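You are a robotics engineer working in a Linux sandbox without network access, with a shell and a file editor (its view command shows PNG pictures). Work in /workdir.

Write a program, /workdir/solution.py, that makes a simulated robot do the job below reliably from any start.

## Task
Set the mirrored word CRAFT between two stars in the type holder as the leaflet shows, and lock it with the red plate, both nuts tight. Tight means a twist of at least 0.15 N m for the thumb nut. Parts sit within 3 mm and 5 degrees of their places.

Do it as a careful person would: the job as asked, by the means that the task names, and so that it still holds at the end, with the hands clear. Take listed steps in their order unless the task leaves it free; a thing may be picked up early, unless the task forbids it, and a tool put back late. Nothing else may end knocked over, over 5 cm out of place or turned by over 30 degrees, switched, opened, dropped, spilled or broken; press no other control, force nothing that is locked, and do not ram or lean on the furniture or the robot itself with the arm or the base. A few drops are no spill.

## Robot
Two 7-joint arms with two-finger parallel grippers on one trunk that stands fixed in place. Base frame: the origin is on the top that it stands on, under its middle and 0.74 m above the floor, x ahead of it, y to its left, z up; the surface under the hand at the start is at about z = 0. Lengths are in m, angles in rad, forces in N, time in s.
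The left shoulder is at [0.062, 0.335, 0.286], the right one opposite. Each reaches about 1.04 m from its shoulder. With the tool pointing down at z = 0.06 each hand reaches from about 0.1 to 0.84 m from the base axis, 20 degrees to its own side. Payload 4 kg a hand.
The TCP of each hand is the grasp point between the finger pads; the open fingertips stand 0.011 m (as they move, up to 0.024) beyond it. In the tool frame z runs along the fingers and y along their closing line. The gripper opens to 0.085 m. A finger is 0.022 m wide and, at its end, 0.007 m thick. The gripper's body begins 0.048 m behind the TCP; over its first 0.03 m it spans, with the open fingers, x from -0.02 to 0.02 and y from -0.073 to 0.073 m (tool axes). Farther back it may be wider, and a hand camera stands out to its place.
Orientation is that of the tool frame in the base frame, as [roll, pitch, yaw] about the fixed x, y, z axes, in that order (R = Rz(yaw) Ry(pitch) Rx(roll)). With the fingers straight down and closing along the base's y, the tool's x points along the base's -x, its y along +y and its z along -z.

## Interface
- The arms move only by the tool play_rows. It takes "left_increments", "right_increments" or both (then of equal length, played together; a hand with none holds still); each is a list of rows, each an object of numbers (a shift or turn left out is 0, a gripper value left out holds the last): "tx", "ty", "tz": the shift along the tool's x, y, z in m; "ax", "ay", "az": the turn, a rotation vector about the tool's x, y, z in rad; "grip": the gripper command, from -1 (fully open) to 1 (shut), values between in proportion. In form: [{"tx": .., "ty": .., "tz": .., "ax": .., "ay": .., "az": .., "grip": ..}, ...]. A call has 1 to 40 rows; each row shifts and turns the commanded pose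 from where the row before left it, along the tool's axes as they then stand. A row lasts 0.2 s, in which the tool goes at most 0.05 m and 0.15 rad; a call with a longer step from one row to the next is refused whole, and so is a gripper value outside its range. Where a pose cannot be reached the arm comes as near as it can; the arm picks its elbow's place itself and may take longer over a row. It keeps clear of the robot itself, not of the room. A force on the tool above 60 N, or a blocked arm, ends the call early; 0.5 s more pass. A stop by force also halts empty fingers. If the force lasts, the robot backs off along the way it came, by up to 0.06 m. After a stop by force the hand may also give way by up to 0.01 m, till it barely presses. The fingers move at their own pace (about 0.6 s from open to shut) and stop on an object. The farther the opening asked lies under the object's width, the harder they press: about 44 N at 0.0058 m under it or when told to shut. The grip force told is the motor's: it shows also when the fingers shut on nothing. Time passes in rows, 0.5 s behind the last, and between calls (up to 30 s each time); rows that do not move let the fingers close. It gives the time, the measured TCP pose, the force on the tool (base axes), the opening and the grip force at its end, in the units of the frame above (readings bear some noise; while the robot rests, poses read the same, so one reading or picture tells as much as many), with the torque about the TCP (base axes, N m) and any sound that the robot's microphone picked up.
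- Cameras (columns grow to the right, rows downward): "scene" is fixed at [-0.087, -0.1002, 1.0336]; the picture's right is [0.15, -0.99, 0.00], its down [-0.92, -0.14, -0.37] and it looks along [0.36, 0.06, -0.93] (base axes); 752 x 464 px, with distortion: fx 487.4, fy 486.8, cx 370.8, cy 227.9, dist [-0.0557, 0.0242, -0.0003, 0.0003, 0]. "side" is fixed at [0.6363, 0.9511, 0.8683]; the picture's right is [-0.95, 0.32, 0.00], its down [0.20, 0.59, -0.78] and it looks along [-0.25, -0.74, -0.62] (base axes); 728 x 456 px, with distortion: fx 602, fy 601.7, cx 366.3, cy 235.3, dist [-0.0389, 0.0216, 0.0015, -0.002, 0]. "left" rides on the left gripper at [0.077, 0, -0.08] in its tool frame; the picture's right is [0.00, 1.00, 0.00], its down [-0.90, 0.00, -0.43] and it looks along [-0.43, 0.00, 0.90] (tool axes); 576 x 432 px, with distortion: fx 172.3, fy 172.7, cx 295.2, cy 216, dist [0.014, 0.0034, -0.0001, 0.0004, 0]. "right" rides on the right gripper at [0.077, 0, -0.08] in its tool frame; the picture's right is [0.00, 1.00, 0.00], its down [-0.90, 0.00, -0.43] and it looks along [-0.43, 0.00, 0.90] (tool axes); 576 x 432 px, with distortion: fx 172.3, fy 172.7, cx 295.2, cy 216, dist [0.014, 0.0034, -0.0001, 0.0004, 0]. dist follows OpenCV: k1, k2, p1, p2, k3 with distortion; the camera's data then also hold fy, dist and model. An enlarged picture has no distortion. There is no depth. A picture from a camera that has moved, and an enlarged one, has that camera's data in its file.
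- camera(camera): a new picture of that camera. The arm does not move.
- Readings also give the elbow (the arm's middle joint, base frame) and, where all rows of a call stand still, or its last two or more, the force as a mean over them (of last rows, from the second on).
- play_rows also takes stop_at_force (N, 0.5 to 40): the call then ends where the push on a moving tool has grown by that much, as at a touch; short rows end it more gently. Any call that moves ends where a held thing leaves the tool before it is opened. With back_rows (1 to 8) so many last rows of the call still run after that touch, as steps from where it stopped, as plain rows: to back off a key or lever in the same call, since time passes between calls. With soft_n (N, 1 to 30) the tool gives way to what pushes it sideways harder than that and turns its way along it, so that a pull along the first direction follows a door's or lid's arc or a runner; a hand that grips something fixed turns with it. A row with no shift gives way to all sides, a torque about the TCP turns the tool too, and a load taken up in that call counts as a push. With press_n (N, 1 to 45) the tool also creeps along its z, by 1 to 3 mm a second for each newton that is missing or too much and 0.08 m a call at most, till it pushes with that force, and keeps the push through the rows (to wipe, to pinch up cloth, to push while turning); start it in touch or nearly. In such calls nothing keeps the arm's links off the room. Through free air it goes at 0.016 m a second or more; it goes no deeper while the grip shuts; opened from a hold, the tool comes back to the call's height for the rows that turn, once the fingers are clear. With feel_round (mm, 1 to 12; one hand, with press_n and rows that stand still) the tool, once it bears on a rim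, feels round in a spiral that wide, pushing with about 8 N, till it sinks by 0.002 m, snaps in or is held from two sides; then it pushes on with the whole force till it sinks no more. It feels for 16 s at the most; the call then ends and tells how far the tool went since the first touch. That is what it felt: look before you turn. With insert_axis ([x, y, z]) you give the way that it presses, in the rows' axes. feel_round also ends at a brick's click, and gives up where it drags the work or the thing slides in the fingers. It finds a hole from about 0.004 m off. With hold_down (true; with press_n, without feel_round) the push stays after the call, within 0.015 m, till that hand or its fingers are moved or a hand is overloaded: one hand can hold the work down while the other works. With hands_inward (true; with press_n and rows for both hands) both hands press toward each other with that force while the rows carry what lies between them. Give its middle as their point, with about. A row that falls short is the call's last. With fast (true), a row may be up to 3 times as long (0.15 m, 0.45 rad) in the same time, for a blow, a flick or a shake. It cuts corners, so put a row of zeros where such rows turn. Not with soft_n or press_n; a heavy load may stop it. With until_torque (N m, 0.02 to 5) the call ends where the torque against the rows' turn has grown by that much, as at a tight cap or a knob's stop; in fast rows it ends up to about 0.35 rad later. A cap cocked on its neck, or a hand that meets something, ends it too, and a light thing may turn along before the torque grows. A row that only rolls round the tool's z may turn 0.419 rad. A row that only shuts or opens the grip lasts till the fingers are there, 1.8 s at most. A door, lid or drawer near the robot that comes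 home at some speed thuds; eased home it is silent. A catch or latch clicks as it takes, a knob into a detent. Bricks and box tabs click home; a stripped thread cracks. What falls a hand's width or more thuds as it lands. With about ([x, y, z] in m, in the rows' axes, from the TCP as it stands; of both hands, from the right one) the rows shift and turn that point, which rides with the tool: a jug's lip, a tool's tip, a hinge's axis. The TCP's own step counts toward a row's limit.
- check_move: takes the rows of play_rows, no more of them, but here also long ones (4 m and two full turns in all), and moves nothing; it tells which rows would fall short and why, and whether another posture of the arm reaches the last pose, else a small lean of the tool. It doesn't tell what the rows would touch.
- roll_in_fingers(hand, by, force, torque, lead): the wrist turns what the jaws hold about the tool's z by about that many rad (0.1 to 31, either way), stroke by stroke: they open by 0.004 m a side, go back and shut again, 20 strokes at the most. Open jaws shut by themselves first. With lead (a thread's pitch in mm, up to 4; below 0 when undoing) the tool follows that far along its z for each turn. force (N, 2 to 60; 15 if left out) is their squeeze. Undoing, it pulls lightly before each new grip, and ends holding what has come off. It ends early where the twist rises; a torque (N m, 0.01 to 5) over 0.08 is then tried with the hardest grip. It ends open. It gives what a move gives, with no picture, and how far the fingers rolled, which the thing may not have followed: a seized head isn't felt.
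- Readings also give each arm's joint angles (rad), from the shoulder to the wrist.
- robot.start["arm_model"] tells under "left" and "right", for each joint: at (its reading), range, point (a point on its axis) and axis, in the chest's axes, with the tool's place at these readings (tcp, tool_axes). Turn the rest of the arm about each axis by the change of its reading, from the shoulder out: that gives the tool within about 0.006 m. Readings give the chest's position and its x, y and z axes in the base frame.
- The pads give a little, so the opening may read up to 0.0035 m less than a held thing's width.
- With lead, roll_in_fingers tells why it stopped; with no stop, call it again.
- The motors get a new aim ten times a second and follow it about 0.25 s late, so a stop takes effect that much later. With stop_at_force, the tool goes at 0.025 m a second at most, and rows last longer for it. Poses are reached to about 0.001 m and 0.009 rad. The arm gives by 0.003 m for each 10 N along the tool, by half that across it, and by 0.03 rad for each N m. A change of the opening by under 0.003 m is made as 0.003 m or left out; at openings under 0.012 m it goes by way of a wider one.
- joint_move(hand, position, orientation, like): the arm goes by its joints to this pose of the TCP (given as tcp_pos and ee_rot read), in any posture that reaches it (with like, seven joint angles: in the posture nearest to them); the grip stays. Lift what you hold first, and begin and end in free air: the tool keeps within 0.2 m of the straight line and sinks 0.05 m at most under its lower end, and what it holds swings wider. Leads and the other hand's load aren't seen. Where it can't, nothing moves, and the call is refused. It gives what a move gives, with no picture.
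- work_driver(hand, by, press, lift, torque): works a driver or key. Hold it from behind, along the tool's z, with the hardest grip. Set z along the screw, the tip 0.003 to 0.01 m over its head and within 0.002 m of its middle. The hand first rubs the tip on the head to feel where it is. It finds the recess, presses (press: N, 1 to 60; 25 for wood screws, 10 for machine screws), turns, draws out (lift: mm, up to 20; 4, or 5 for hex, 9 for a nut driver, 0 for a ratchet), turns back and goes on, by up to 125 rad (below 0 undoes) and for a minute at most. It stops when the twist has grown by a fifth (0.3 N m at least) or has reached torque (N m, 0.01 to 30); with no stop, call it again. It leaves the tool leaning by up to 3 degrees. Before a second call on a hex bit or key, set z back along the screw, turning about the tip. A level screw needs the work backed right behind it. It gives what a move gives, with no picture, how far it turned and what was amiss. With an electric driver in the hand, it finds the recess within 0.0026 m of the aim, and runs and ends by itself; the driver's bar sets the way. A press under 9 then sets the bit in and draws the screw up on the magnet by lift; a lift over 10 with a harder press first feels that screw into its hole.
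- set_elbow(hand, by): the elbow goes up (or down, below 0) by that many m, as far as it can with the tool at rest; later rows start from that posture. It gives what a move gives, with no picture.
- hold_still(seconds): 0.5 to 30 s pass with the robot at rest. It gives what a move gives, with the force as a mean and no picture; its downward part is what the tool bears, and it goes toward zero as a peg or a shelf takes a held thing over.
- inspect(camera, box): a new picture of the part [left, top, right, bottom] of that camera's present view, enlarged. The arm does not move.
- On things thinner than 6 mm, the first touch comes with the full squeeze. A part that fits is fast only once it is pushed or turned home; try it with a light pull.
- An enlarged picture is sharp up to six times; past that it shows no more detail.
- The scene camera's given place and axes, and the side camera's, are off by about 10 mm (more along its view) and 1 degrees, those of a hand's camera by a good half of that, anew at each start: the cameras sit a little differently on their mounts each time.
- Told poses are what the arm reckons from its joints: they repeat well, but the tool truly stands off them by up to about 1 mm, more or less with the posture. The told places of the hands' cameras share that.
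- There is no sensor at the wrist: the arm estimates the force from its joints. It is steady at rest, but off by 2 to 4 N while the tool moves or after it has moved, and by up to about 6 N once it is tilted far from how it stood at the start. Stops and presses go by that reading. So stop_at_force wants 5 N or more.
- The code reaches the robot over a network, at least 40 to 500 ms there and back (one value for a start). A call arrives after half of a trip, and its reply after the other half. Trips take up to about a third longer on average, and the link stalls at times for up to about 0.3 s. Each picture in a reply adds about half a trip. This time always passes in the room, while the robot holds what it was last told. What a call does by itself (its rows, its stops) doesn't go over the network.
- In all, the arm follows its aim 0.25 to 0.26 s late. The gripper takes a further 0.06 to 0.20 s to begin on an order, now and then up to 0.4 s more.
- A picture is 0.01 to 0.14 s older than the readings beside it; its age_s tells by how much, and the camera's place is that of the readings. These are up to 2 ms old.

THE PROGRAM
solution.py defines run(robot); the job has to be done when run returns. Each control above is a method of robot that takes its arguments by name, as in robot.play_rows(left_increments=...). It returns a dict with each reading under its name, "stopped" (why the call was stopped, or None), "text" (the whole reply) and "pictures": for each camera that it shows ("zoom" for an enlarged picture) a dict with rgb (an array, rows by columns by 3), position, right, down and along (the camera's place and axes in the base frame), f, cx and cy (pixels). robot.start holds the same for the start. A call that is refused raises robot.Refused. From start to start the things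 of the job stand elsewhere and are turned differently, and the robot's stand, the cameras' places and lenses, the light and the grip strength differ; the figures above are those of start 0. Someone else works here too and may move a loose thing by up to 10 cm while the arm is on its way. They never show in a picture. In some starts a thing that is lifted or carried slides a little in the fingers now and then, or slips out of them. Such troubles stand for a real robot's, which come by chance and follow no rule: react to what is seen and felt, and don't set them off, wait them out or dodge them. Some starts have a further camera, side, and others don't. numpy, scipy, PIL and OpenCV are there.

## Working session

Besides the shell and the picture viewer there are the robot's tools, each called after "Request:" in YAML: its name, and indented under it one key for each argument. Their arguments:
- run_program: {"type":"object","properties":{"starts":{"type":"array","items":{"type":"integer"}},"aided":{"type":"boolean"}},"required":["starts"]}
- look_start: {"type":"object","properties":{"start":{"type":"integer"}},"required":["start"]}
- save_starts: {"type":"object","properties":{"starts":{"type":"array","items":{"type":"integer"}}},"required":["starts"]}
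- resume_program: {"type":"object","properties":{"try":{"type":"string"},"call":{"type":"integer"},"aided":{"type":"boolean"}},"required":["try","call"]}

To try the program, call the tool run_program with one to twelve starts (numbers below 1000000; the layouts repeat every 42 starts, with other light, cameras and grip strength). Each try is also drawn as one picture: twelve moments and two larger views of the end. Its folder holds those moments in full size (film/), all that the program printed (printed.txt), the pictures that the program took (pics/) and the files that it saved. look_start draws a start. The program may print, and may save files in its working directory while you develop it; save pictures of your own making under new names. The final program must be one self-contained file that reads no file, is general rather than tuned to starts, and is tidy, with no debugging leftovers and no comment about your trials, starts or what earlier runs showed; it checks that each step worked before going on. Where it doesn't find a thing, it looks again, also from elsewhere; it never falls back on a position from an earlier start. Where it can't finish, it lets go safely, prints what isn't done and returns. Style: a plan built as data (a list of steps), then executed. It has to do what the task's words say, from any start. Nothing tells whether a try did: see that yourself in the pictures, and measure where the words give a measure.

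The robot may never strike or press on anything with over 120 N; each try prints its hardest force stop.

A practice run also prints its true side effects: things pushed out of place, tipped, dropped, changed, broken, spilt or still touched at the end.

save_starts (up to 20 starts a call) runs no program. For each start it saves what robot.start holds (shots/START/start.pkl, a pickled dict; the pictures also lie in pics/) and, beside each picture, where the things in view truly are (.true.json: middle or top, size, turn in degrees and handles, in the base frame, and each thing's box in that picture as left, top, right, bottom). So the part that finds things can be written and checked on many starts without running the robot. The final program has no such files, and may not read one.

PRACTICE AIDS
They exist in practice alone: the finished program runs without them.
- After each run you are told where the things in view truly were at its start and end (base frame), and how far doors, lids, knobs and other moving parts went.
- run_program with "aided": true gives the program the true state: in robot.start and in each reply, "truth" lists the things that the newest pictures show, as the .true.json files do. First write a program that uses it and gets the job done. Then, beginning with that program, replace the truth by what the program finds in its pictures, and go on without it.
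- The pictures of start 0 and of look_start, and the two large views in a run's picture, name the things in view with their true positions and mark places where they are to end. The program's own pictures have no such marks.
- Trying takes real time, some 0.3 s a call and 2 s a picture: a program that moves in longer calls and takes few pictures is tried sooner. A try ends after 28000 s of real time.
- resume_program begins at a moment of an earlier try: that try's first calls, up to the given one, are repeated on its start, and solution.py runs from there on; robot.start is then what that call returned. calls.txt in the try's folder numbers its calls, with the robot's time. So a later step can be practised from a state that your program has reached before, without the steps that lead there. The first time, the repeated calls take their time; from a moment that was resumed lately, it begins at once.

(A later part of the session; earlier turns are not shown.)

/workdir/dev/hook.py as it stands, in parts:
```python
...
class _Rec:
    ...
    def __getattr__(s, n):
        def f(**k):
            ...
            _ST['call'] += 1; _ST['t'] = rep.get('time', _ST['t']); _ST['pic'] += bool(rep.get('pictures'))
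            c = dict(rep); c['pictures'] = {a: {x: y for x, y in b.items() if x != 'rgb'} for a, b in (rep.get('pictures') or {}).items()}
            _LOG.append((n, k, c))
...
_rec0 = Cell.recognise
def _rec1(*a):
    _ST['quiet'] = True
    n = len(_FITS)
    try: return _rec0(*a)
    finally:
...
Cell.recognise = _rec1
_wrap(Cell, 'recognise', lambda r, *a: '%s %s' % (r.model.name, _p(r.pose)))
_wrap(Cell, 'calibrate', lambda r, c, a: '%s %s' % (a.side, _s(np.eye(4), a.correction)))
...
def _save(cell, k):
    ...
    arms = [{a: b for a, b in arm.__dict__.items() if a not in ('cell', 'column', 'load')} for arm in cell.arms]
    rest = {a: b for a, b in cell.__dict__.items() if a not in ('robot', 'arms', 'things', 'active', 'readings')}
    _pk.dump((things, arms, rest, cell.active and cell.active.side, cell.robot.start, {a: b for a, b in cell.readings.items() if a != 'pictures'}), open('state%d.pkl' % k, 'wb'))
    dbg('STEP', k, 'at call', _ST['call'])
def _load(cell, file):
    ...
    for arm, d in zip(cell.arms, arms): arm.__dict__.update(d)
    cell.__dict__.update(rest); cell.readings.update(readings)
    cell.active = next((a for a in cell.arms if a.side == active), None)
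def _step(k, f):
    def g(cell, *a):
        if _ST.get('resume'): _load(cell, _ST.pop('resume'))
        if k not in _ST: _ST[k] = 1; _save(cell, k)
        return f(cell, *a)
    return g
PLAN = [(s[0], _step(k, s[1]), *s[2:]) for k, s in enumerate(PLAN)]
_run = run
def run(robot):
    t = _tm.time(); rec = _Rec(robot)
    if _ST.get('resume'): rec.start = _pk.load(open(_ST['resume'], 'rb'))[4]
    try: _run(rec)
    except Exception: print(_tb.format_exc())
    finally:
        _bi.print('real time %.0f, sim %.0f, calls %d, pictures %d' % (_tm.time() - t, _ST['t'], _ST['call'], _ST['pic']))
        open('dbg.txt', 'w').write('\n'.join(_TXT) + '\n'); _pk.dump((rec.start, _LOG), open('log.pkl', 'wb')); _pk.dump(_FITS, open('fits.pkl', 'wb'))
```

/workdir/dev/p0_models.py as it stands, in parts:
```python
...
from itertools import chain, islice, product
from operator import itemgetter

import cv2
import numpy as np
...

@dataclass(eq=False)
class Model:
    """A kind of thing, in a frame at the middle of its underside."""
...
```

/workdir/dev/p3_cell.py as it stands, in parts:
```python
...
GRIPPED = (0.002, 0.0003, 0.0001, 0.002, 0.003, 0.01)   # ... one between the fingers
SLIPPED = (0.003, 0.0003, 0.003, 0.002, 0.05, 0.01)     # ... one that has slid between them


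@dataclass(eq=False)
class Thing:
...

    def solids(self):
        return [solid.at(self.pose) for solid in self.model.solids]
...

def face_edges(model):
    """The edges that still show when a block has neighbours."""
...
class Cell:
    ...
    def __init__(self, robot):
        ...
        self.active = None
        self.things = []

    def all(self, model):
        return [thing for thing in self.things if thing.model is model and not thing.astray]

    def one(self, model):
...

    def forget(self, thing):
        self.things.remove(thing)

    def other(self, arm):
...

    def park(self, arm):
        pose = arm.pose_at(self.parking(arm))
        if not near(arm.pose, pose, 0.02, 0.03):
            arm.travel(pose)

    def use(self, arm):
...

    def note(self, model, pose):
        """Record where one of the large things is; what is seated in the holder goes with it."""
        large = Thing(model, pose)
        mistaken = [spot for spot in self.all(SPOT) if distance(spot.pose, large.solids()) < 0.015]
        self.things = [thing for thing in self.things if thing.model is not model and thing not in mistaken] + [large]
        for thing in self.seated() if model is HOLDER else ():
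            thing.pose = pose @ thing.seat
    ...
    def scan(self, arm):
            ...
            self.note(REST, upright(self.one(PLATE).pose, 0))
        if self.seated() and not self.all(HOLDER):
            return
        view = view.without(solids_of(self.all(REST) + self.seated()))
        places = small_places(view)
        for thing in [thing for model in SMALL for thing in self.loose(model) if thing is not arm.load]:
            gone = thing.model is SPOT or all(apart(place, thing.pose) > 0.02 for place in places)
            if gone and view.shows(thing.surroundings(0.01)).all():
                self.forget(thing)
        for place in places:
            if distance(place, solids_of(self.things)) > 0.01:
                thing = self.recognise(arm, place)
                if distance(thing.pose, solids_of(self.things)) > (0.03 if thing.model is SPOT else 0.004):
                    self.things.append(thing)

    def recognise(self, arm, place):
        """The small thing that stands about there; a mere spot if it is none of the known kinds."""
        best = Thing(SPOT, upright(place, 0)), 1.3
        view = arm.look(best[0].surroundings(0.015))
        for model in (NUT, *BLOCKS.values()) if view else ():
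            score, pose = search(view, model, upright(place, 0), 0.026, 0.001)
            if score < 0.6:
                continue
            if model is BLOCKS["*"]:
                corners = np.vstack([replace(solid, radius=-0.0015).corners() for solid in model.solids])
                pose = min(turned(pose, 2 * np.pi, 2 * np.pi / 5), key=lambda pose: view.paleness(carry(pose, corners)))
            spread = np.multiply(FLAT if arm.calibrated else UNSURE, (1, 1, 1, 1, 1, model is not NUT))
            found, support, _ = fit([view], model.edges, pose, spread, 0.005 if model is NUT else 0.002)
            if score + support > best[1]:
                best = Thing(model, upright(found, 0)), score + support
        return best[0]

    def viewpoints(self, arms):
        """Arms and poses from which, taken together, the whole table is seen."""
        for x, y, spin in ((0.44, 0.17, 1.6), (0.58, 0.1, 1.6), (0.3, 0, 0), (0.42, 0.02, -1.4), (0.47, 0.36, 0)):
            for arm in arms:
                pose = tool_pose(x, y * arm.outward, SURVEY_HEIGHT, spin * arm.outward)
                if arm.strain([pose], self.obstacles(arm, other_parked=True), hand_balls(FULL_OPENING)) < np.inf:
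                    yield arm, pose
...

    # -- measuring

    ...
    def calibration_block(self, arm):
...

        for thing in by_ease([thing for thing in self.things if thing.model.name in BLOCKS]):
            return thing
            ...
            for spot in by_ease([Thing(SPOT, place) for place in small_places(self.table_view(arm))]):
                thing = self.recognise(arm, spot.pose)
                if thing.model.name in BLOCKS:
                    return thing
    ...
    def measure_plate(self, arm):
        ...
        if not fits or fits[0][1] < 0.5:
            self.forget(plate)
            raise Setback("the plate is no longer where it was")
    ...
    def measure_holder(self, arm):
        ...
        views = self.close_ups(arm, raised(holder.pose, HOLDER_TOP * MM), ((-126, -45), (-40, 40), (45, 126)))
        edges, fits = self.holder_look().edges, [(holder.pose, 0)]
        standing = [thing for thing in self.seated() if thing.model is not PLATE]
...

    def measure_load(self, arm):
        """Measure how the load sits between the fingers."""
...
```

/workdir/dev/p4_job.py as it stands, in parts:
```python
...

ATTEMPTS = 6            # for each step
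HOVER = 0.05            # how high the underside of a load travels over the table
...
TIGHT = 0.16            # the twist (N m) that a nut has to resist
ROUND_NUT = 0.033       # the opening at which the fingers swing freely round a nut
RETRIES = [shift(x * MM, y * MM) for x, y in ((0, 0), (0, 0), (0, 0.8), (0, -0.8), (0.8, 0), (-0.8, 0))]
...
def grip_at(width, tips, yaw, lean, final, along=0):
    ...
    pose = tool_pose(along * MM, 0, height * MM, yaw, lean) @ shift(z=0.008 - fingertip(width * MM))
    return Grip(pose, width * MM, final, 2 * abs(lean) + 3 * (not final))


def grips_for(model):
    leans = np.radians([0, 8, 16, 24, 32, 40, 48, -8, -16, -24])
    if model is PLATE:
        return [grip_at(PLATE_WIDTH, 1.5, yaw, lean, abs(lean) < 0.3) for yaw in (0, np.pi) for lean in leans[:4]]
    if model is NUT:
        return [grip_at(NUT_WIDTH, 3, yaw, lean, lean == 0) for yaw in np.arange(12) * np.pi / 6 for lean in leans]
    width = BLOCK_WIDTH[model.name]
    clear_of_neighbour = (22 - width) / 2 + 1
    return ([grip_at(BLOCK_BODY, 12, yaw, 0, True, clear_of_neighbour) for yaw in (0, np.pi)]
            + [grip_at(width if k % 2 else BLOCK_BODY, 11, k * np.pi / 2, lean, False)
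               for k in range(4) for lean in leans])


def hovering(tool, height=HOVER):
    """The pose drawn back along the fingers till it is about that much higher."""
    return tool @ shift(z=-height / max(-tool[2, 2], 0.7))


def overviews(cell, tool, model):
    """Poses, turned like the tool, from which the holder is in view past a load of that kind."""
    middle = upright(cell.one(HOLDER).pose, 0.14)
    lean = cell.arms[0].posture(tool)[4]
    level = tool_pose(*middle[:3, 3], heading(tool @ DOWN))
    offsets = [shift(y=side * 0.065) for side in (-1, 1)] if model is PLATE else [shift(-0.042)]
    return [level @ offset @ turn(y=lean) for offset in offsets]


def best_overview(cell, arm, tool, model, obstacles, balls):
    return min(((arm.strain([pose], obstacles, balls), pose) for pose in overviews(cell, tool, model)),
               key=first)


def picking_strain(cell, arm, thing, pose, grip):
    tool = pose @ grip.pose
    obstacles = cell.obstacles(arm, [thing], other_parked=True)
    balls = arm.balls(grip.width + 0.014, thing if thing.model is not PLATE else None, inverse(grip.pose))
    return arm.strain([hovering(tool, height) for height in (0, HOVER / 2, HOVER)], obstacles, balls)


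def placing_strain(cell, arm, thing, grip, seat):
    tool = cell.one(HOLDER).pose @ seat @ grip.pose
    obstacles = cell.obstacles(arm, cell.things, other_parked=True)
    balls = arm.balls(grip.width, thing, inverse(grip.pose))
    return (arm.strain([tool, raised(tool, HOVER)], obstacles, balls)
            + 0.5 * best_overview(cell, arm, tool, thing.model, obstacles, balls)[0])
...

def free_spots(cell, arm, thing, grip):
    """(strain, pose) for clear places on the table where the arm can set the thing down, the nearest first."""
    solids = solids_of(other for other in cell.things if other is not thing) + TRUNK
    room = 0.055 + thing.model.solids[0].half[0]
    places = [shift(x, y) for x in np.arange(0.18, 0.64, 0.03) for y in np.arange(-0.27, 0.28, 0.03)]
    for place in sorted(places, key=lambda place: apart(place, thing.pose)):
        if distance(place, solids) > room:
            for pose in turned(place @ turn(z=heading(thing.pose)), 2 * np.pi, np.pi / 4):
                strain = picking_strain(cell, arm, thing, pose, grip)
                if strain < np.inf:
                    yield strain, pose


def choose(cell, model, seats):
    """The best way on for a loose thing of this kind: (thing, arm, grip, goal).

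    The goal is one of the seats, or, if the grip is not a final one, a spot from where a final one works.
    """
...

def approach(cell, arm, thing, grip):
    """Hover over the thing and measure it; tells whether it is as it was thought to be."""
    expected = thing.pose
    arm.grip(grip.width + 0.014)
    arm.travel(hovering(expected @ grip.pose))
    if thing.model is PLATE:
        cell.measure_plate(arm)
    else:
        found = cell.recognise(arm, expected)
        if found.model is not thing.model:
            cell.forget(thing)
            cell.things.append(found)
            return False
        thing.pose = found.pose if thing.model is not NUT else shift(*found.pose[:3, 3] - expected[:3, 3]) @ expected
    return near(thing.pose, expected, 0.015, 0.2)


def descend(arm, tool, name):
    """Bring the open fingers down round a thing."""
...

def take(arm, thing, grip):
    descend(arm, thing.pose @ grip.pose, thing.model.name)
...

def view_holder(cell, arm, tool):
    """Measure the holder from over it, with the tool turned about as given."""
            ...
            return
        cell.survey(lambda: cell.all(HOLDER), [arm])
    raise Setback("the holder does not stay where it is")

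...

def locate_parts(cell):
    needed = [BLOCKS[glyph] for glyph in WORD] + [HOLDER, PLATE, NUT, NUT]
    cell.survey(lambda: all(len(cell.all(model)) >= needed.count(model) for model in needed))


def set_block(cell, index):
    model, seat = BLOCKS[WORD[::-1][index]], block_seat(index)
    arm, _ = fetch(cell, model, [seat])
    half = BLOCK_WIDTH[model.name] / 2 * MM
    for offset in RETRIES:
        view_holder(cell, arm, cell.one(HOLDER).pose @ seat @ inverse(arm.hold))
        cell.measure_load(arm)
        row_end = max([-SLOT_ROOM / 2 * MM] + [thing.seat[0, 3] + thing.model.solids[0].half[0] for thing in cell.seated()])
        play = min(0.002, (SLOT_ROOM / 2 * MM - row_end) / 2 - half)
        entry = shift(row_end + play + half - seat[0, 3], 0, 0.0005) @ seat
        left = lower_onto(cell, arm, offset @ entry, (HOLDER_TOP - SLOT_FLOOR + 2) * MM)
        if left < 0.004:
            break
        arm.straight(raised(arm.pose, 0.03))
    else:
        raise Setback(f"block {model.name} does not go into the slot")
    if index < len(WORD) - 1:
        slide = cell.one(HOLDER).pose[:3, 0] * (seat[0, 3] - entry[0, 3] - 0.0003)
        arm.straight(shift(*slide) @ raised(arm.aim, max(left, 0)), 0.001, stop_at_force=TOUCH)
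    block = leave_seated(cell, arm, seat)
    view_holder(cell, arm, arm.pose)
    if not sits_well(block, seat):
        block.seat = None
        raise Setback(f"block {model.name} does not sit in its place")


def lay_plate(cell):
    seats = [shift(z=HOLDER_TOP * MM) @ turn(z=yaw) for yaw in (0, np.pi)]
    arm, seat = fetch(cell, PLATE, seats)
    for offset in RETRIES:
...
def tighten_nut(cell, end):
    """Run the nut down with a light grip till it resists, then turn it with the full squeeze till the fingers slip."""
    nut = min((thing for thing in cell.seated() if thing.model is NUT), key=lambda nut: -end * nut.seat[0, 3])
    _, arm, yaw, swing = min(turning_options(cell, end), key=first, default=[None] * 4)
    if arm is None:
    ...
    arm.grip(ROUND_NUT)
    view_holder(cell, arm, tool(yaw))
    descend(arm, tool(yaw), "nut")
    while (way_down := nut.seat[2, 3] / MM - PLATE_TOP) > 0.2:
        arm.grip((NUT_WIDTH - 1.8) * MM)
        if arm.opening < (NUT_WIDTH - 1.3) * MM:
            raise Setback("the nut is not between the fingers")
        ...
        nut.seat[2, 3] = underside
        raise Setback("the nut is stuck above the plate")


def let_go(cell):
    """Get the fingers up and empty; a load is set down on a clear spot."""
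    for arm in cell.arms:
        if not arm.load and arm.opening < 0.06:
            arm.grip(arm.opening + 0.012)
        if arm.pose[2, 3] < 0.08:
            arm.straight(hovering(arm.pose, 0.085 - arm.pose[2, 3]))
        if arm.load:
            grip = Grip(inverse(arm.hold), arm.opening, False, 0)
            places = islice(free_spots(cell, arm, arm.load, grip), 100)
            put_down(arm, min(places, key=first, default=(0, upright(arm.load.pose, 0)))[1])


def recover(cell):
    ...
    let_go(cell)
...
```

View /workdir/v/a.png

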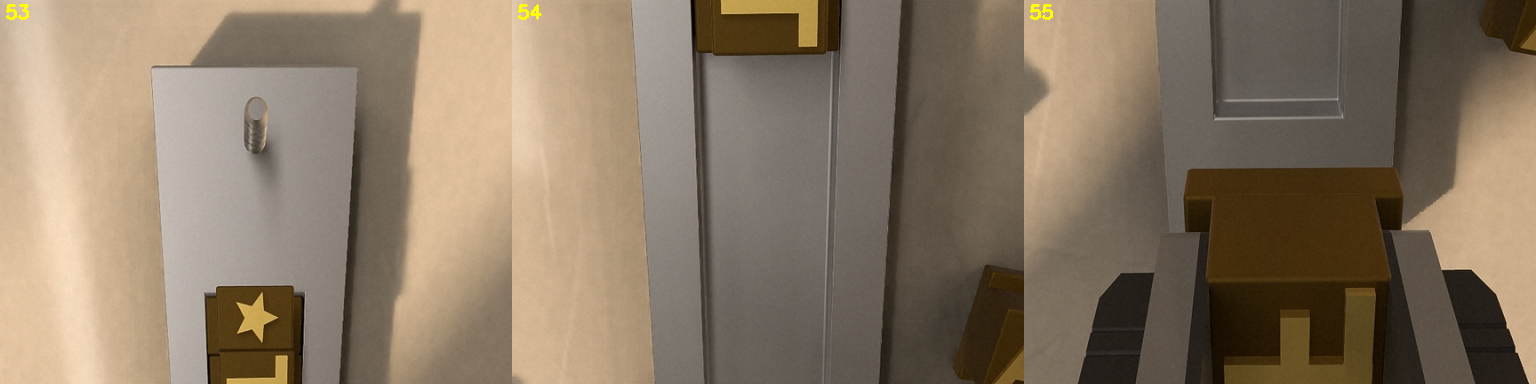

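```bash
cd /workdir/dev; cat > e6.py <<'E'
from ed import *
between(3,"@dataclass(eq=False)\nclass Thing","    def solids(self):",'''NEEDED = Counter([HOLDER, PLATE, NUT, NUT, *(BLOCKS[glyph] for glyph in WORD)])


@dataclass(eq=False)
class Thing:
    model: Model
    pose: np.ndarray
    seat: np.ndarray = None     # its pose in the holder's frame, once it has been put there
    astray: bool = False        # whether it has to be found anew
    fallen: bool = False        # whether it lies on its side or on something else
    in_sight: bool = False      # whether the last look at the holder showed it in its seat
    tight: bool = False

''')
sub(3,"(0.003, 0.0003, 0.003, 0.002, 0.05, 0.01)     # ... one that has slid between them\n\n\n","(0.003, 0.0003, 0.003, 0.002, 0.05, 0.01)     # ... one that has slid between them\n")
sub(3,'''        self.things = []

''','''        self.things = []
        self.lost = {}          # for each kind of thing that has gone missing, where it was last
        self.fresh = False      # whether it has looked round since the last setback

''')
sub(3,'''    def forget(self, thing):
        self.things.remove(thing)
''','''    def missing(self):
        return [model for model, count in NEEDED.items() if len(self.all(model)) < count]

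    def lose(self, thing):
        """Give up the thing's place as unknown; blocks that were set after it have to come out again."""
        self.things.remove(thing)
        self.lost[thing.model] = upright(thing.pose, 0)
        for other in self.seated() if thing.seat is not None and thing.model.name in BLOCKS else ():
            if other.seat[0, 3] > thing.seat[0, 3]:
                other.seat, other.fallen = None, True
''')
between(3,"        if self.seated() and not self.all(HOLDER):","    def viewpoints(",'''        if self.seated() and not self.all(HOLDER):
            return
        view = view.without(solids_of(self.all(REST) + self.seated()))
        for thing in [thing for model in SMALL for thing in self.loose(model) if thing is not arm.load]:
            if view.shows(thing.surroundings(0.01)).all() and not has_colour(view, thing):
                self.lose(thing)
        for place in small_places(view.without(solids_of(thing for thing in self.things if thing.fallen))):
            if distance(place, solids_of(self.things)) > 0.01:
                self.add(self.recognise(arm, place))

    def add(self, thing):
        """Record a small thing that has been recognised, unless its place is taken by a known one."""
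        if thing.model is not SPOT:
            self.drop_spots(thing)
        if distance(thing.pose, solids_of(self.things)) > (0.03 if thing.model is SPOT else 0.004):
            self.things.append(thing)

    def recognise(self, arm, place, reach=0.026, expected=None):
        """The small thing that stands about there, other than known neighbours; a mere spot if it is of no known kind."""
        best = Thing(SPOT, upright(place, 0)), 1.3
        view = arm.look(best[0].surroundings(0.015))
        tops = [cuboid((-7, 7), (-8, 8), [thing.model.window[1]] * 2).at(thing.pose)
                for model in SMALL[1:] for thing in self.all(model) if thing not in (expected, arm.load)]
        for model in SMALL[1:] if view else ():
            score, pose = search(view.without(tops), model, upright(place, 0), reach, 0.001)
            if score < 0.6:
                continue
            if model is BLOCKS["*"]:
                corners = np.vstack([replace(solid, radius=-0.0015).corners() for solid in model.solids])
                pose = min(turned(pose, 2 * np.pi, 2 * np.pi / 5), key=lambda pose: view.paleness(carry(pose, corners)))
            spread = np.multiply(FLAT if arm.calibrated else UNSURE, (1, 1, 1, 1, 1, model is not NUT))
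            found, support, _ = fit([view], model.edges, pose, spread, 0.005 if model is NUT else 0.002)
            if score + support > best[1]:
                best = Thing(model, upright(found, 0)), score + support
        return best[0]

''')
between(3,"    def viewpoints(","    # -- measuring",'''    def can_look_from(self, arm, pose):
        return arm.strain([pose], self.obstacles(arm, other_parked=True), hand_balls(FULL_OPENING)) < np.inf

    def viewpoints(self, arms):
        """Arms and poses from which, taken together, the whole table is seen."""
        for x, y, spin in ((0.44, 0.17, 1.6), (0.58, 0.1, 1.6), (0.3, 0, 0), (0.42, 0.02, -1.4), (0.47, 0.36, 0)):
            for arm in arms:
                pose = tool_pose(x, y * arm.outward, SURVEY_HEIGHT, spin * arm.outward)
                if self.can_look_from(arm, pose):
                    yield arm, pose

    def views_round(self, place, height):
        """An arm, and poses from which its camera sees a place from all round and, at the last, from above."""
        choices = []
        for arm in self.arms:
            obstacles, balls = self.obstacles(arm, other_parked=True), hand_balls(0.04)
            poses = []
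            for angle, radius in [(k * np.pi / 3, 0.14) for k in range(6)] + [(0, 0)]:
                eye = shift(*place[:2, 3], height) @ turn(z=angle) @ shift(radius)
                tools = [eye @ turn(z=spin) @ shift(-CAMERA[0, 3]) @ DOWN for spin in (-1.9, -1.35, -0.8, 0.8, 1.35, 1.9)]
                cost, tool = min(((arm.strain([tool], obstacles, balls) + abs(arm.posture(tool)[3]), tool)
                                  for tool in tools), key=first)
                poses += [tool] * (cost < np.inf)
            choices.append((len(poses) + 2.5 * (arm is self.active), arm, poses))
        return max(choices, key=first)[1:]

    def survey(self, enough, viewpoints):
        """Look round with the hands, from one place after another; tells whether enough became known."""
        for arm, pose in viewpoints:
            self.use(arm)
            arm.travel(pose)
            self.scan(arm)
            if enough():
                return True
        return False

    def lookalikes(self, model, margin):
        """The known things that have the model's colour."""
        return [replace(solid, radius=margin) for thing in self.things if thing.model.tint is model.tint
                for solid in thing.solids()]

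    def seek(self, model):
        """Find a thing that has been dropped or moved by its colour, first near where it was last."""
        last, tried = self.lost[model], []
        arm, poses = self.views_round(last, 0.2)
        for arm, pose in chain(((arm, pose) for pose in poses[::-2]), self.viewpoints(self.arms)):
            self.use(arm)
            arm.travel(pose)
            places = patches(self.table_view(arm), model, self.lookalikes(model, 0.003))
            for place in sorted(places, key=lambda place: apart(place, last))[:3]:
                if all(apart(place, other) > 0.02 for other in tried):
                    tried.append(place)
                    self.size_up(model, place)
                    if model not in self.missing():
                        return
        raise Setback(f"the {model.name} cannot be found")

    def size_up(self, model, place):
        """Go round what has the model's colour at that place and record it, however it lies."""
        arm, poses = self.views_round(place, 0.2 if model is PLATE else 0.125)
        self.use(arm)
        box, views = Solid(raised(place, 0.02), np.array([model.radius()] * 2 + [0]), 0.025).corners(), []
        for pose in poses:
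            arm.travel(pose)
            view = arm.look(box)
            views += [view.without(TRUNK[:3] + [arm.column] + solids_of(self.all(LEAFLET)))] if view else []
        solids = [solid.at(thing.pose) for thing in self.things if thing.model not in (SPOT, LEAFLET)
                  for solid in thing.model.shape()]
        solids = [TABLE_TOP] + [solid for solid in solids if distance(place, [solid]) < model.radius() + 0.08]
        pose, merit = fit_silhouette(views, model, place, self.lookalikes(model, 0.001), solids) if views else (place, 0)
        thing = Thing(model, pose, fallen=model is not PLATE)
        if model is not PLATE and pose[2, 3] < 0.003 and tilt(pose) < 0.15:
            standing = self.recognise(arm, pose, 0.008)
            thing = thing if standing.model is SPOT else standing
        if merit > 0.55 or thing.pose is not pose:
            self.drop_spots(thing)
            self.things.append(thing)

''')
sub(3,'''        mistaken = [spot for spot in self.all(SPOT) if distance(spot.pose, large.solids()) < 0.015]
        self.things = [thing for thing in self.things if thing.model is not model and thing not in mistaken] + [large]
''','''        self.drop_spots(large)
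        self.things = [thing for thing in self.things if thing.model is not model] + [large]
''')
sub(3,'''    def note(self, model, pose):''','''    def drop_spots(self, thing):
        """Forget the spots that have turned out to be this thing."""
        self.things = [other for other in self.things
                       if other.model is not SPOT or distance(raised(other.pose, 0.01), thing.solids()) > 0.015]

    def note(self, model, pose):''')
sub(3,'''def face_edges(model):''','''def has_colour(view, thing):
    """Whether the view shows the thing's colour at its place."""
    inside = view.without(thing.solids()).clear < view.clear
    return thing.model.tint is not None and (view.tinted(thing.model)[inside] > 0).mean() > 0.15


def face_edges(model):''')
sub(3,"                    self.forget(thing)\n                raise Setback(f\"block {thing.model.name} is no longer","                    self.lose(thing)\n                raise Setback(f\"block {thing.model.name} is no longer")
sub(3,"            self.forget(plate)","            self.lose(plate)")
sub(3,"[thing for thing in self.things if thing.model.name in BLOCKS]):","[thing for thing in self.things if thing.model.name in BLOCKS and not thing.fallen]):")
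sub(3,"                thing = self.recognise(arm, spot.pose)\n","                thing = self.recognise(arm, spot.pose)\n")
between(3,"        edges, fits = self.holder_look().edges","    def measure_load(",'''        edges, fits = self.holder_look().edges, [(0, 0, None, None)]
        standing = [thing for thing in self.seated() if thing.model is not PLATE]
        covering = [thing for thing in standing if thing.model is NUT or self.loose(PLATE) == self.all(PLATE)]
        for along, span in ((0, 0.0015), (0, 0.005), (-0.006, 0.005), (0.006, 0.005)) if views else ():
            start = holder.pose @ shift(along)
            covered = [solid.at(start @ thing.seat) for thing in covering for solid in thing.model.solids]
            pose, support, _ = fit([view.without(covered) for view in views], edges, start, LEVEL, span)
            seats = [self.fit_seated(thing, upright(pose, 0), views) for thing in standing]
            fits.append((support + max(map(first, seats), default=support), support, upright(pose, 0), seats))
            if fits[-1][0] > 1.5:
                break
        _, support, pose, seats = max(fits, key=first)
        if support < 0.45:
            holder.astray = True
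            return False
        for thing, (support, seat, _) in zip(standing, seats):
            thing.in_sight = support > (0.35 if thing.model is NUT else 0.5)
            thing.seat = seat if thing.in_sight else thing.seat
        self.note(HOLDER, pose)
        for thing, (_, _, exposed) in zip(standing, seats):
            if exposed and not thing.in_sight and thing.model is not NUT and thing in covering:
                self.lose(thing)
                raise Setback(f"block {thing.model.name} has left its place in the holder")
        return True

    def fit_seated(self, thing, holder, views):
        """How well a seated thing shows in the holder at that pose, its seat as seen, and whether it is in plain view."""
        covered = [solid.at(holder @ nut.seat) for nut in self.seated() if nut.model is NUT and nut is not thing
                   for solid in nut.model.solids]
        views = [view.without(covered) for view in views]
        spread = np.multiply(FLAT, (1, 1, 0, 0, 0, thing.model is not NUT))
        edges = face_edges(thing.model)
        pose, support, marks = fit(views, edges, holder @ thing.seat, spread)
        return support, inverse(holder) @ pose, sum(len(m.sought) for m in marks) > 0.4 * len(edges)

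''')

# ---- p4
sub(4,"ATTEMPTS = 6            # for each step","ATTEMPTS = 10           # for each step")
sub(4,"ROUND_NUT = 0.033 ","FINGER_ROOM = 0.012     # how much wider than a thing the fingers come down round it\nLEANS = np.radians([0, 8, 16, 24, 32, 40, 48, 56, -8, -16, -24, -32])\nROUND_NUT = 0.033 ")
between(4,"def grips_for(model):","def hovering(",'''def grips_for(model):
    """The grips on a thing that stands upright."""
    if model is PLATE:
        return [grip_at(PLATE_WIDTH, tips, yaw, lean, abs(lean) < 0.3, along) for yaw in (0, np.pi) for lean in LEANS[:4]
                for tips in (1.5, 3.5) for along in (0, -25, 25, -50, 50)]
    if model is NUT:
        return [grip_at(NUT_WIDTH, 3, yaw, lean, lean == 0) for yaw in np.arange(12) * np.pi / 6 for lean in LEANS]
    width = BLOCK_WIDTH[model.name]
    clear_of_neighbour = (22 - width) / 2 + 1
    return ([grip_at(BLOCK_BODY, 12, yaw, 0, True, clear_of_neighbour) for yaw in (0, np.pi)]
            + [grip_at(width if k % 2 else BLOCK_BODY, 11, k * np.pi / 2, lean, False)
               for k in range(4) for lean in LEANS])


def righted(grip):
    """The pose on the table, as near to upright as the tool can lean, in which to set a thing down from a grip."""
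    lean = np.clip(np.arctan2(grip.pose[2, 0], 0.01 - grip.pose[2, 2]), LEANS.min(), LEANS.max())
    pose = tool_pose(0, 0, 0, 0, lean) @ inverse(grip.pose)
    pose[:3, 3] = 0
    return pose


def any_grips(thing):
    """The grips on a thing however it lies; those cost least from which it can be stood up."""
    pad = np.array(list(product(np.arange(-10, 11, 2.5), (-1, 1), np.arange(-24, 0, 2.5)))) * (MM, 1, MM)
    shape = thing.model.shape()

    def share_inside(grip, depth):
        points = carry(grip.pose, pad * (1, grip.width / 2 - depth, 1) + (0, 0, fingertip(grip.width)))
        return np.mean(np.min([solid.distance(points) for solid in shape], axis=0) < 0)

    for axis, width, height in thing.model.flanks:
        across, middle = thing.pose[:3, axis], carry(thing.pose, (0, 0, height * MM))
        if abs(across[2]) < 0.6:
            frame = shift(*middle) @ turn(z=np.arctan2(-across[0], across[1])) @ turn(x=np.arcsin(across[2]))
            for yaw, lean, tips, along in product((0, np.pi), LEANS, (-9, -6, -3, 0, 3), (0, -5, 5)):
                grip = grip_at(width, tips, yaw, lean, False, along)
                grip.pose = inverse(thing.pose) @ frame @ grip.pose
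                contact = share_inside(grip, 0.002)
                if contact > 0.1 and not share_inside(grip, -0.0015):
                    yield replace(grip, cost=4 * tilt(righted(grip)) + 0.5 * abs(lean) + 0.4 / contact)


''')
sub(4,"2 * abs(lean) + 3 * (not final))","2 * abs(lean) + 3 * (not final) + (tips + abs(along) / 10) / 10)")
between(4,"def picking_strain(","def placing_strain(",'''def picking_strain(cell, arm, thing, pose, grip):
    """How awkward it is to come down round the thing at that pose, close on it and lift it."""
    tool = pose @ grip.pose
    obstacles = cell.obstacles(arm, [thing], other_parked=True) + [(TABLE_TOP, 0.002)]
    balls = np.vstack([hand_balls(grip.width + FINGER_ROOM), hand_balls(grip.width)[HAND_BALLS:]])
    strain = arm.strain([hovering(tool, height) for height in (0, HOVER / 4, HOVER / 2, HOVER)], obstacles, balls)
    if strain == np.inf:
        return strain
    return max(strain, arm.strain([hovering(tool)], obstacles, arm.balls(grip.width, thing, inverse(grip.pose))))


''')
sub(4,"hand_balls(grip.width)[HAND_BALLS:]","hand_balls(grip.width)")
between(4,"def free_spots(","def choose(",'''def free_spots(cell, arm, thing, grip):
    """(strain, pose) for clear places on the table where the arm can set the thing down, the nearest first."""
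    solids = solids_of(other for other in cell.things if other is not thing) + TRUNK
    lying = righted(grip)
    lying = raised(lying, -min(solid.at(lying).corners()[:, 2].min() for solid in thing.model.shape()))
    outline, room = load_balls(thing.model.solids[0])[:, :3], 0.035 if thing.model is PLATE else 0.06
    places = [shift(x, y) for x in np.arange(0.18, 0.64, 0.03) for y in np.arange(-0.27, 0.28, 0.03)]
    for place in sorted(places, key=lambda place: apart(place, thing.pose)):
        for yaw in np.arange(8) * np.pi / 4 if distance(place, solids) > room else ():
            pose = place @ turn(z=yaw) @ lying
            if min(solid.distance(carry(pose, outline)).min() for solid in solids) > room:
                strain = picking_strain(cell, arm, thing, pose, grip)
                if strain < np.inf:
                    yield strain, pose


''')
between(4,"def approach(","def descend(",'''def approach(cell, arm, thing, grip):
    """Hover over the thing and measure it; tells whether it lies as it was thought to."""
    expected = thing.pose
    arm.grip(grip.width + FINGER_ROOM)
    arm.travel(hovering(expected @ grip.pose))
    if thing.model is PLATE:
        cell.measure_plate(arm)
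    else:
        found = cell.recognise(arm, expected, expected=thing)
        if found.model is not thing.model:
            cell.lose(thing)
            raise Setback(f"the {thing.model.name} is no longer where it was")
        thing.pose = found.pose if thing.model is not NUT else shift(*found.pose[:3, 3] - expected[:3, 3]) @ expected
    return near(thing.pose, expected, 0.015, 0.2)


''')
between(4,"def take(","def view_holder(",'''def take(cell, arm, thing, grip):
    try:
        descend(arm, thing.pose @ grip.pose, thing.model.name)
        arm.grip(0)
        if not -0.0045 < arm.opening - grip.width < 0.003:
            raise arm.failure(arm.pose, f"did not close its fingers on the {thing.model.name}")
    except Setback:
        cell.lose(thing)
        raise
    hold = inverse(arm.pose) @ thing.pose
    arm.load, arm.hold = thing, shift(y=-carry(hold, thing.model.middle()[:3, 3])[1]) @ hold
    top = hovering(arm.aim)
    if thing.fallen or thing.model is PLATE:
        arm.straight(raised(arm.aim, 0.014), 0.01)
    arm.straight(top, 0.01)


def release(arm):
    arm.load = None
    arm.grip(min(arm.opening + FINGER_ROOM, FULL_OPENING))
    arm.straight(hovering(arm.aim))


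def put_down(cell, arm, pose):
    """Set the load down on the table; if it cannot be stood up, how it comes to lie has to be seen anew."""
    thing, tool = arm.load, pose @ inverse(arm.hold)
    arm.travel(hovering(tool))
    if not arm.straight(raised(tool, 0.008), 0.004, stop_at_force=TOUCH):
        arm.straight(raised(tool, -0.002), 0.001, stop_at_force=TOUCH)
    thing.pose, thing.fallen = upright(thing.pose, 0), False
    if tilt(pose) > 0.45:
        cell.lose(thing)
    release(arm)


def put_aside(cell, arm):
    places = islice(free_spots(cell, arm, arm.load, Grip(inverse(arm.hold), arm.opening, False, 0)), 100)
    put_down(cell, arm, min(places, key=first, default=(0, upright(arm.load.pose, 0)))[1])


def fetch(cell, model, seats):
    """Get a thing of this kind into a grip from which it can be seated.  Gives the arm and the seat."""
    for _ in range(6):
        thing, arm, grip, goal = choose(cell, model, seats)
        cell.use(arm)
        if approach(cell, arm, thing, grip):
            take(cell, arm, thing, grip)
            if grip.final:
                return arm, goal
            put_down(cell, arm, goal)
    raise Setback(f"the {model.name} cannot be got hold of")


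''')
sub(4,'''        cell.survey(lambda: cell.all(HOLDER), [arm])
    raise Setback("the holder does not stay where it is")''','''        if not cell.survey(lambda: cell.all(HOLDER), cell.viewpoints([arm])):
            break
    raise Setback("the holder is no longer where it was")''')
between(4,"def locate_parts(","def set_block(",'''def locate_parts(cell):
    """Look round, first from over the place of work, till all the parts are known."""
    let_go(cell)
    for model in cell.missing():
        if model in cell.lost and model.tint:
            cell.seek(model)
    arm, poses = cell.views_round(cell.active.pose, 0.22) if cell.active else (None, [])
    viewpoints = chain(((arm, pose) for pose in poses[-1:]), cell.viewpoints(cell.arms))
    cell.fresh = cell.survey(lambda: not cell.missing(), viewpoints)
    if not cell.fresh:
        cell.lost.update({model: shift(0.4) for model in cell.missing() if model not in cell.lost})
        raise Setback("not to be seen: " + ", ".join(model.name for model in cell.missing()))


def stand_up(cell):
    """Take up a thing that has fallen over or onto something, and stand it on a clear spot."""
    options = sorted(((grip.cost + 0.6 * (arm is not cell.active), thing, arm, grip) for thing in cell.things if thing.fallen
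                      for grip in any_grips(thing) for arm in cell.arms), key=first)
    best = (np.inf,)
    for cost, thing, arm, grip in options:
        if cost < best[0]:
            best = min(best, (cost + picking_strain(cell, arm, thing, thing.pose, grip), thing, arm, grip), key=first)
    if best[0] == np.inf:
        cell.lose(next(thing for thing in cell.things if thing.fallen))
        raise Setback("the fingers cannot get at what has fallen")
    _, thing, arm, grip = best
    cell.use(arm)
    arm.grip(grip.width + FINGER_ROOM)
    arm.travel(hovering(thing.pose @ grip.pose))
    take(cell, arm, thing, grip)
    put_aside(cell, arm)


''')
sub(4,'''        block.seat = None
        raise Setback(f"block {model.name} does not sit''','''        cell.lose(block)
        raise Setback(f"block {model.name} does not sit''')
sub(4,'''    nut = min((thing for thing in cell.seated() if thing.model is NUT), key=lambda nut: -end * nut.seat[0, 3])
''','''    nut = nut_on(cell, end)
''')
sub(4,'''    view_holder(cell, arm, tool(yaw))
''','''    view_holder(cell, arm, tool(yaw))
    if nut.seat[2, 3] >= THREAD_TOP * MM and not nut.in_sight:
        cell.lose(nut)
        raise Setback("the nut is not on its stud")
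''')
sub(4,'''        raise Setback("the nut is stuck above the plate")
''','''        raise Setback("the nut is stuck above the plate")
    nut.tight = True
''')
between(4,"def let_go(cell):",None,'''def let_go(cell):
    """Get the fingers up and empty; a load is set down on a clear spot."""
    for arm in cell.arms:
        if not arm.load and arm.opening < 0.06 and arm.pose[2, 3] < 0.08:
            arm.grip(arm.opening + FINGER_ROOM)
        if arm.pose[2, 3] < 0.08:
            arm.straight(hovering(arm.pose, 0.085 - arm.pose[2, 3]))
        if arm.load:
            put_aside(cell, arm)


def stand_clear(cell):
    let_go(cell)
    for arm in sorted(cell.arms, key=lambda arm: arm is not cell.active):
        cell.park(arm)


def leaflet_known(cell):
    return cell.one(LEAFLET)


def parts_known(cell):
    return cell.fresh and not cell.missing()


def all_upright(cell):
    return not any(thing.fallen for thing in cell.things)


def block_set(cell, index):
    return sum(thing.model.name in BLOCKS for thing in cell.seated()) > index


def plate_on(cell):
    return any(thing.model is PLATE for thing in cell.seated())


def nut_on(cell, end):
    return next((thing for thing in cell.seated() if thing.model is NUT and end * thing.seat[0, 3] > 0), None)


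def nut_tight(cell, end):
    return nut_on(cell, end) and nut_on(cell, end).tight


def hands_clear(cell):
    return all(not arm.load and cell.is_parked(arm) for arm in cell.arms)


@dataclass(frozen=True)
class Step:
    title: str
    action: Callable
    holds: Callable         # whether what the step is for is, or still is, the case
    arguments: tuple = ()


PLAN = [
    Step("find the leaflet", locate_leaflet, leaflet_known),
    Step("find the parts", locate_parts, parts_known),
    Step("stand up what has fallen", stand_up, all_upright),
    *(Step(f"set block {index + 1}, {glyph}", set_block, block_set, (index,)) for index, glyph in enumerate(WORD[::-1])),
    Step("lay the plate on", lay_plate, plate_on),
    Step("put a nut on the stud at the free end", start_nut, nut_on, (-1,)),
    Step("tighten the nut at the free end", tighten_nut, nut_tight, (-1,)),
    Step("put a nut on the stud at the handle", start_nut, nut_on, (1,)),
    Step("tighten the nut at the handle", tighten_nut, nut_tight, (1,)),
    Step("take the hands away", stand_clear, hands_clear),
]


def undone(cell):
    return [step for step in PLAN if not step.holds(cell, *step.arguments)]


def carry_out(cell, step):
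    """Try a step; tells whether it ran without a setback."""
    try:
        step.action(cell, *step.arguments)
    except Setback as setback:
        print(f"Setback in '{step.title}': {setback}")
        cell.fresh = False
        return False
    print(f"Done: {step.title}")
    return True


def run(robot):
    """Always do the first step of the plan that does not hold, so that what comes undone is done again."""
    cell, tries = Cell(robot), Counter()
    while (steps := undone(cell)) and tries[steps[0]] < ATTEMPTS:
        tries[steps[0]] += 0.25 if carry_out(cell, steps[0]) else 1
    if steps:
        any(carry_out(cell, PLAN[-1]) for _ in range(3))
        print("Not done:", "; ".join(step.title for step in undone(cell)))
''')
sub(0,"from operator import itemgetter\n","from operator import itemgetter\nfrom typing import Callable\n")
sub(3,'''    def park(self, arm):
        pose = arm.pose_at(self.parking(arm))
        if not near(arm.pose, pose, 0.02, 0.03):
            arm.travel(pose)
''','''    def is_parked(self, arm):
        return near(arm.pose, arm.pose_at(self.parking(arm)), 0.02, 0.06)

    def park(self, arm):
        if not self.is_parked(arm):
            arm.travel(arm.pose_at(self.parking(arm)))
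''')
# hook
between('h',"def _step(k, f):","_run = run",'''def _step(k, f):
    def g(cell, *a):
        if k not in _ST and not _ST.get('nosave'): _ST[k] = 1; _save(cell, k)
        return f(cell, *a)
    return g
PLAN = [replace(s, action=_step(k, s.action)) for k, s in enumerate(PLAN)]
_ci = Cell.__init__
def _ci2(cell, robot):
    _ci(cell, robot); _ST['cell'] = cell
    if _ST.get('resume'): _load(cell, _ST.pop('resume'))
Cell.__init__ = _ci2
_co = carry_out
def carry_out(cell, step):
    ok = _co(cell, step)
    if not ok and not any(a.load for a in cell.arms): _ST['sb'] = _ST.get('sb', 99) + 1; _save(cell, _ST['sb'])
    return ok
_SIL = []
_fs = fit_silhouette
def fit_silhouette(views, model, place, explained, solids):
    t = _tm.time(); r = _fs(views, model, place, explained, solids)
    _SIL.append((_ST['call'], [(v.idx, v.pose, _zl.compress(v.clear.astype(np.uint8).tobytes())) for v in views], model.name, place, [s.__dict__ for s in explained], [s.__dict__ for s in solids], r, _ST.get('truth')))
    c = carry(r[0], model.middle()[:3, 3]) * 1000
    dbg('SIL', model.name, len(views), 'views merit %.2f' % r[1], 'centre', c, 'tilt %.0f' % np.degrees(tilt(r[0])), 'up', r[0][2, :3], '(%.1fs)' % (_tm.time() - t))
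    T = sorted(_ST.get('truth', []), key=lambda t: np.linalg.norm(np.array(t['centre']) * 1000 - c))
    if T: dbg('   truth', T[0]['name'], np.array(T[0]['centre']) * 1000, 'tilt', T[0].get('tilt'), 'yaw', T[0].get('yaw'))
    return r
_wrap(_G, 'patches', lambda r, v, m, *a: '%s %s' % (m.name, ' '.join(_p(p) for p in r)))
_tk = take
def take(cell, arm, thing, grip):
    if thing.fallen or thing.model is PLATE: dbg('TAKE', thing.model.name, arm.side, 'w %.0f' % (grip.width * 1000), 'q', arm.posture(thing.pose @ grip.pose), 'cost %.1f strain %.1f residual %.0f' % (grip.cost, picking_strain(cell, arm, thing, thing.pose, grip), np.degrees(tilt(righted(grip)))))
    return _tk(cell, arm, thing, grip)
''')
sub('h',"            c = dict(rep);","            if rep.get('truth'): _ST['truth'] = rep['truth'] if isinstance(rep['truth'], list) else rep['truth'].get('things')\n            c = dict(rep);")
sub('h',"_pk.dump(_FITS, open('fits.pkl', 'wb'))","_pk.dump(_FITS, open('fits.pkl', 'wb')); _pk.dump(_SIL, open('sil.pkl', 'wb'))")
sub('h',"def _rec1(*a):","def _rec1(*a, **k):")
sub('h',"try: return _rec0(*a)","try: return _rec0(*a, **k)")
sub('h',"lambda r, *a: '%s %s' % (r.model.name, _p(r.pose)))","lambda r, *a, **k: '%s %s' % (r.model.name, _p(r.pose)))")
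sub('h',"if a not in ('robot', 'arms', 'things', 'active', 'readings')}","if a not in ('robot', 'arms', 'things', 'active', 'readings')}\n    rest['lost'] = {a.name: b for a, b in cell.lost.items()}")
sub('h',"cell.__dict__.update(rest); cell.readings.update(readings)","cell.__dict__.update(rest); cell.readings.update(readings); cell.lost = {_MODELS[a]: b for a, b in cell.lost.items()}")
E
python3 e6.py && ./build.sh hook.py && python3 t5.py 0 3 5 8; cat > res.sh <<'E'
#!/bin/bash
# res.sh run state [extra files]: build a program that goes on from that saved state of that run; prints the call number
d=$(ls -d /workdir/runs/0*$1* | grep -E "runs/0*$1(_|$)" | head -1); s=$2; shift; shift
echo "_ST['resume'] = '$d/state$s.pkl'" > /workdir/dev/xr.py
/workdir/dev/build.sh hook.py xr.py "$@"
c=$(grep "STEP $s " $d/dbg.txt | awk '{print $NF}'); own=$(tail -1 $d/dbg.txt | tr -d '[' | awk '{print $1}'); all=$(wc -l < $d/calls.txt)
echo "$(basename $d) call $((c + all - own))"
E
```

```text
2050 ../solution.py
0 *:r T:r F:r(0.3,1.2) A:l R:l C:l *:l plate:l nut:l nut:l 1s
3 *:r T:r F:r A:l[-24]>r R:r[-31]>r C:r *:l[-31]>r plate:r nut:r nut:l 22s
5 *:l T:r F:r[24]>r A:l[15]>l R:l C:l *:l plate:l nut:l nut:r 26s
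8 *:l T:r[24]>r F:l[24]>l A:l R:l C:l *:r plate:l nut:r nut:r 18s
```

```bash
cd /workdir/dev; cat > xd.py <<'E'

# ---- development only: let loads go on purpose, to practise the recovery
_DR = dict(n=0, done=Counter(), rng=None)
_DROPS = {'*': 1, 'T': 1, 'F': 1, 'A': 1, 'R': 1, 'C': 1, 'plate': 2, 'nut': 3}
_vh = view_holder
def view_holder(cell, arm, tool):
    if _DR['rng'] is None: _DR['rng'] = np.random.default_rng(int(abs(cell.robot.start['left_tcp_pos'][0]) * 1e4) + _ST.get('seed', 0))
    rng = _DR['rng']
    if arm.load and _DR['done'][arm.load.model.name] < _DROPS[arm.load.model.name]:
        _DR['done'][arm.load.model.name] += 1
        plate = arm.load.model is PLATE
        for _ in range(200):
            at = cell.one(HOLDER).pose @ shift(rng.uniform(-0.11, 0.11) * (0.3 if plate else 1), rng.normal() * 0.035, rng.uniform(0.075, 0.14))
            pose = tool_pose(*at[:3, 3], heading(tool @ DOWN) + rng.normal() * 0.3, rng.uniform(-0.5, 0.8) * (0.15 if plate else 1)) @ turn(x=rng.normal() * (0.08 if plate else 0.25))
            if arm.strain([pose], cell.obstacles(arm) + [(TABLE_TOP, 0.02)], arm.balls(arm.opening, arm.load, arm.hold)) < 1: break
        arm.travel(pose)
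        lost, arm.load = arm.load, None
        arm.grip(arm.opening + 0.012); arm.grip(0)
        cell.lose(lost)
        dbg('DROP', lost.model.name, 'at', _s(cell.one(HOLDER).pose, lost.pose))
        raise Setback('practice drop of ' + lost.model.name)
    return _vh(cell, arm, tool)
PLAN = [s for s in PLAN if 'tighten' not in s.title]
E
./build.sh hook.py xd.py
```

```text
2073 ../solution.py
```

Request:
run_program:
  starts: [0]
  aided: true

```text
start 0: the program ran to its end; ended at 112 s after 75 calls; force stops 0; side effects: none; picture: runs/030_start0/film.png
truly, at the start (base frame, m): type holder middle [0.239, -0.086, 0.019], turned -173.0 degrees; star type block middle [0.339, 0.111, 0.014], turned 58.0 degrees; letter t type block middle [0.279, 0.048, 0.014], turned -157.0 degrees; letter f type block middle [0.327, 0.289, 0.014], turned 39.0 degrees; letter a type block middle [0.336, 0.032, 0.014], turned 11.0 degrees; letter r type block middle [0.364, 0.36, 0.014], turned 128.0 degrees; letter c type block middle [0.17, 0.001, 0.014], turned -129.0 degrees; star type block middle [0.206, 0.171, 0.014], turned -134.0 degrees; keeper plate middle [0.342, -0.312, 0.015], turned -107.0 degrees; thumb nut middle [0.15, -0.177, 0.006], turned -32.0 degrees; thumb nut middle [0.195, -0.255, 0.006], turned -55.0 degrees; leaflet middle [0.592, 0.034, 0.133], turned -88.0 degrees; plate rest middle [0.342, -0.312, 0.006], turned -107.0 degrees; letter l type block middle [0.34, 0.22, 0.014], turned -87.0 degrees; eraser middle [0.67, -0.55, 0.006], turned -104.0 degrees; letter k type block middle [0.27, 0.16, 0.014], turned -93.0 degrees
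truly, at the end (base frame, m): type holder middle [0.239, -0.086, 0.019], turned -173.0 degrees; star type block middle [0.339, 0.111, 0.014], turned 58.0 degrees; letter t type block middle [0.279, 0.048, 0.014], turned -157.0 degrees; letter f type block middle [0.327, 0.289, 0.014], turned 39.0 degrees; letter a type block middle [0.336, 0.032, 0.014], turned 11.0 degrees; letter r type block middle [0.364, 0.36, 0.014], turned 128.0 degrees; letter c type block middle [0.17, 0.001, 0.014], turned -129.0 degrees; star type block middle [0.349, -0.049, 0.028], turned -48.0 degrees; keeper plate middle [0.342, -0.312, 0.015], turned -107.0 degrees; thumb nut middle [0.15, -0.177, 0.006], turned -32.0 degrees; thumb nut middle [0.195, -0.255, 0.006], turned -55.0 degrees; plate rest middle [0.342, -0.312, 0.006], turned -107.0 degrees; letter k type block middle [0.27, 0.16, 0.014], turned -93.0 degrees; leaflet middle [0.592, 0.034, 0.133], turned -88.0 degrees; letter l type block middle [0.34, 0.22, 0.014], turned -87.0 degrees
Done: find the leaflet
Done: find the parts
Setback in 'set block 1, *': practice drop of *
Traceback (most recent call last):
  File "solution.py", line 2046, in run
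    try: _run(rec)
         ~~~~^^^^^
  File "solution.py", line 1921, in run
    tries[steps[0]] += 0.25 if carry_out(cell, steps[0]) else 1
                               ~~~~~~~~~^^^^^^^^^^^^^^^^
  File "solution.py", line 2024, in carry_out
    ok = _co(cell, step)
  File "solution.py", line 1908, in carry_out
    step.action(cell, *step.arguments)
    ~~~~~~~~~~~^^^^^^^^^^^^^^^^^^^^^^^
  File "solution.py", line 2014, in g
    return f(cell, *a)
  File "solution.py", line 1696, in locate_parts
    cell.seek(model)
    ~~~~~~~~~^^^^^^^
  File "solution.py", line 1196, in seek
    arm, poses = self.views_round(last, 0.2)
                 ~~~~~~~~~~~~~~~~^^^^^^^^^^^
  File "solution.py", line 1174, in views_round
    poses += [tool] * (cost < np.inf)
             ~~~~~~~^~~~~~~~~~~~~~~~~
TypeError: can't multiply sequence by non-int of type 'numpy.bool'

real time 113, sim 112, calls 75, pictures 32
```

```bash
cd /workdir/dev; python3 - <<'E'
from ed import *
sub(3,"poses += [tool] * (cost < np.inf)","poses += [tool] if cost < np.inf else []")
E
./res.sh 30 100 xd.py; python3 -m pyflakes ../solution.py 2>/dev/null | head
```

```text
2074 ../solution.py
030_start0 call 150
```

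```bash
cd /workdir/dev; head -5 ../runs/030_start0/calls.txt; tail -3 ../runs/030_start0/calls.txt; tail -12 ../runs/030_start0/dbg.txt | cut -c1-150; grep STEP ../runs/030_start0/dbg.txt
```

```text
1 0.9 s play_rows
2 1.8 s play_rows
3 2.0 s camera
4 3.2 s camera
5 4.4 s camera
73 109.3 s play_rows
74 110.4 s play_rows
75 111.8 s play_rows
    return f(cell, *a)
  File "solution.py", line 1696, in locate_parts
    cell.seek(model)
    ~~~~~~~~~^^^^^^^
  File "solution.py", line 1196, in seek
    arm, poses = self.views_round(last, 0.2)
                 ~~~~~~~~~~~~~~~~^^^^^^^^^^^
  File "solution.py", line 1174, in views_round
    poses += [tool] * (cost < np.inf)
             ~~~~~~~^~~~~~~~~~~~~~~~~
TypeError: can't multiply sequence by non-int of type 'numpy.bool'

[  0   0   0.0] STEP 0 at call 0
[  6   4   1.8] STEP 1 at call 6
[ 63  31  88.1] STEP 3 at call 63
[ 75  32 111.8] STEP 100 at call 75
```

```bash
cd /workdir/dev; sed -i 's|own=$(tail -1 $d/dbg.txt|own=$(grep "^\\[" $d/dbg.txt \| tail -1|' res.sh; cat >> xd.py <<'E'
if _ST.get('resume'): _ST['seed'] = 1
E
./res.sh 30 100 xd.py
```

```text
2075 ../solution.py
030_start0 call 75
```

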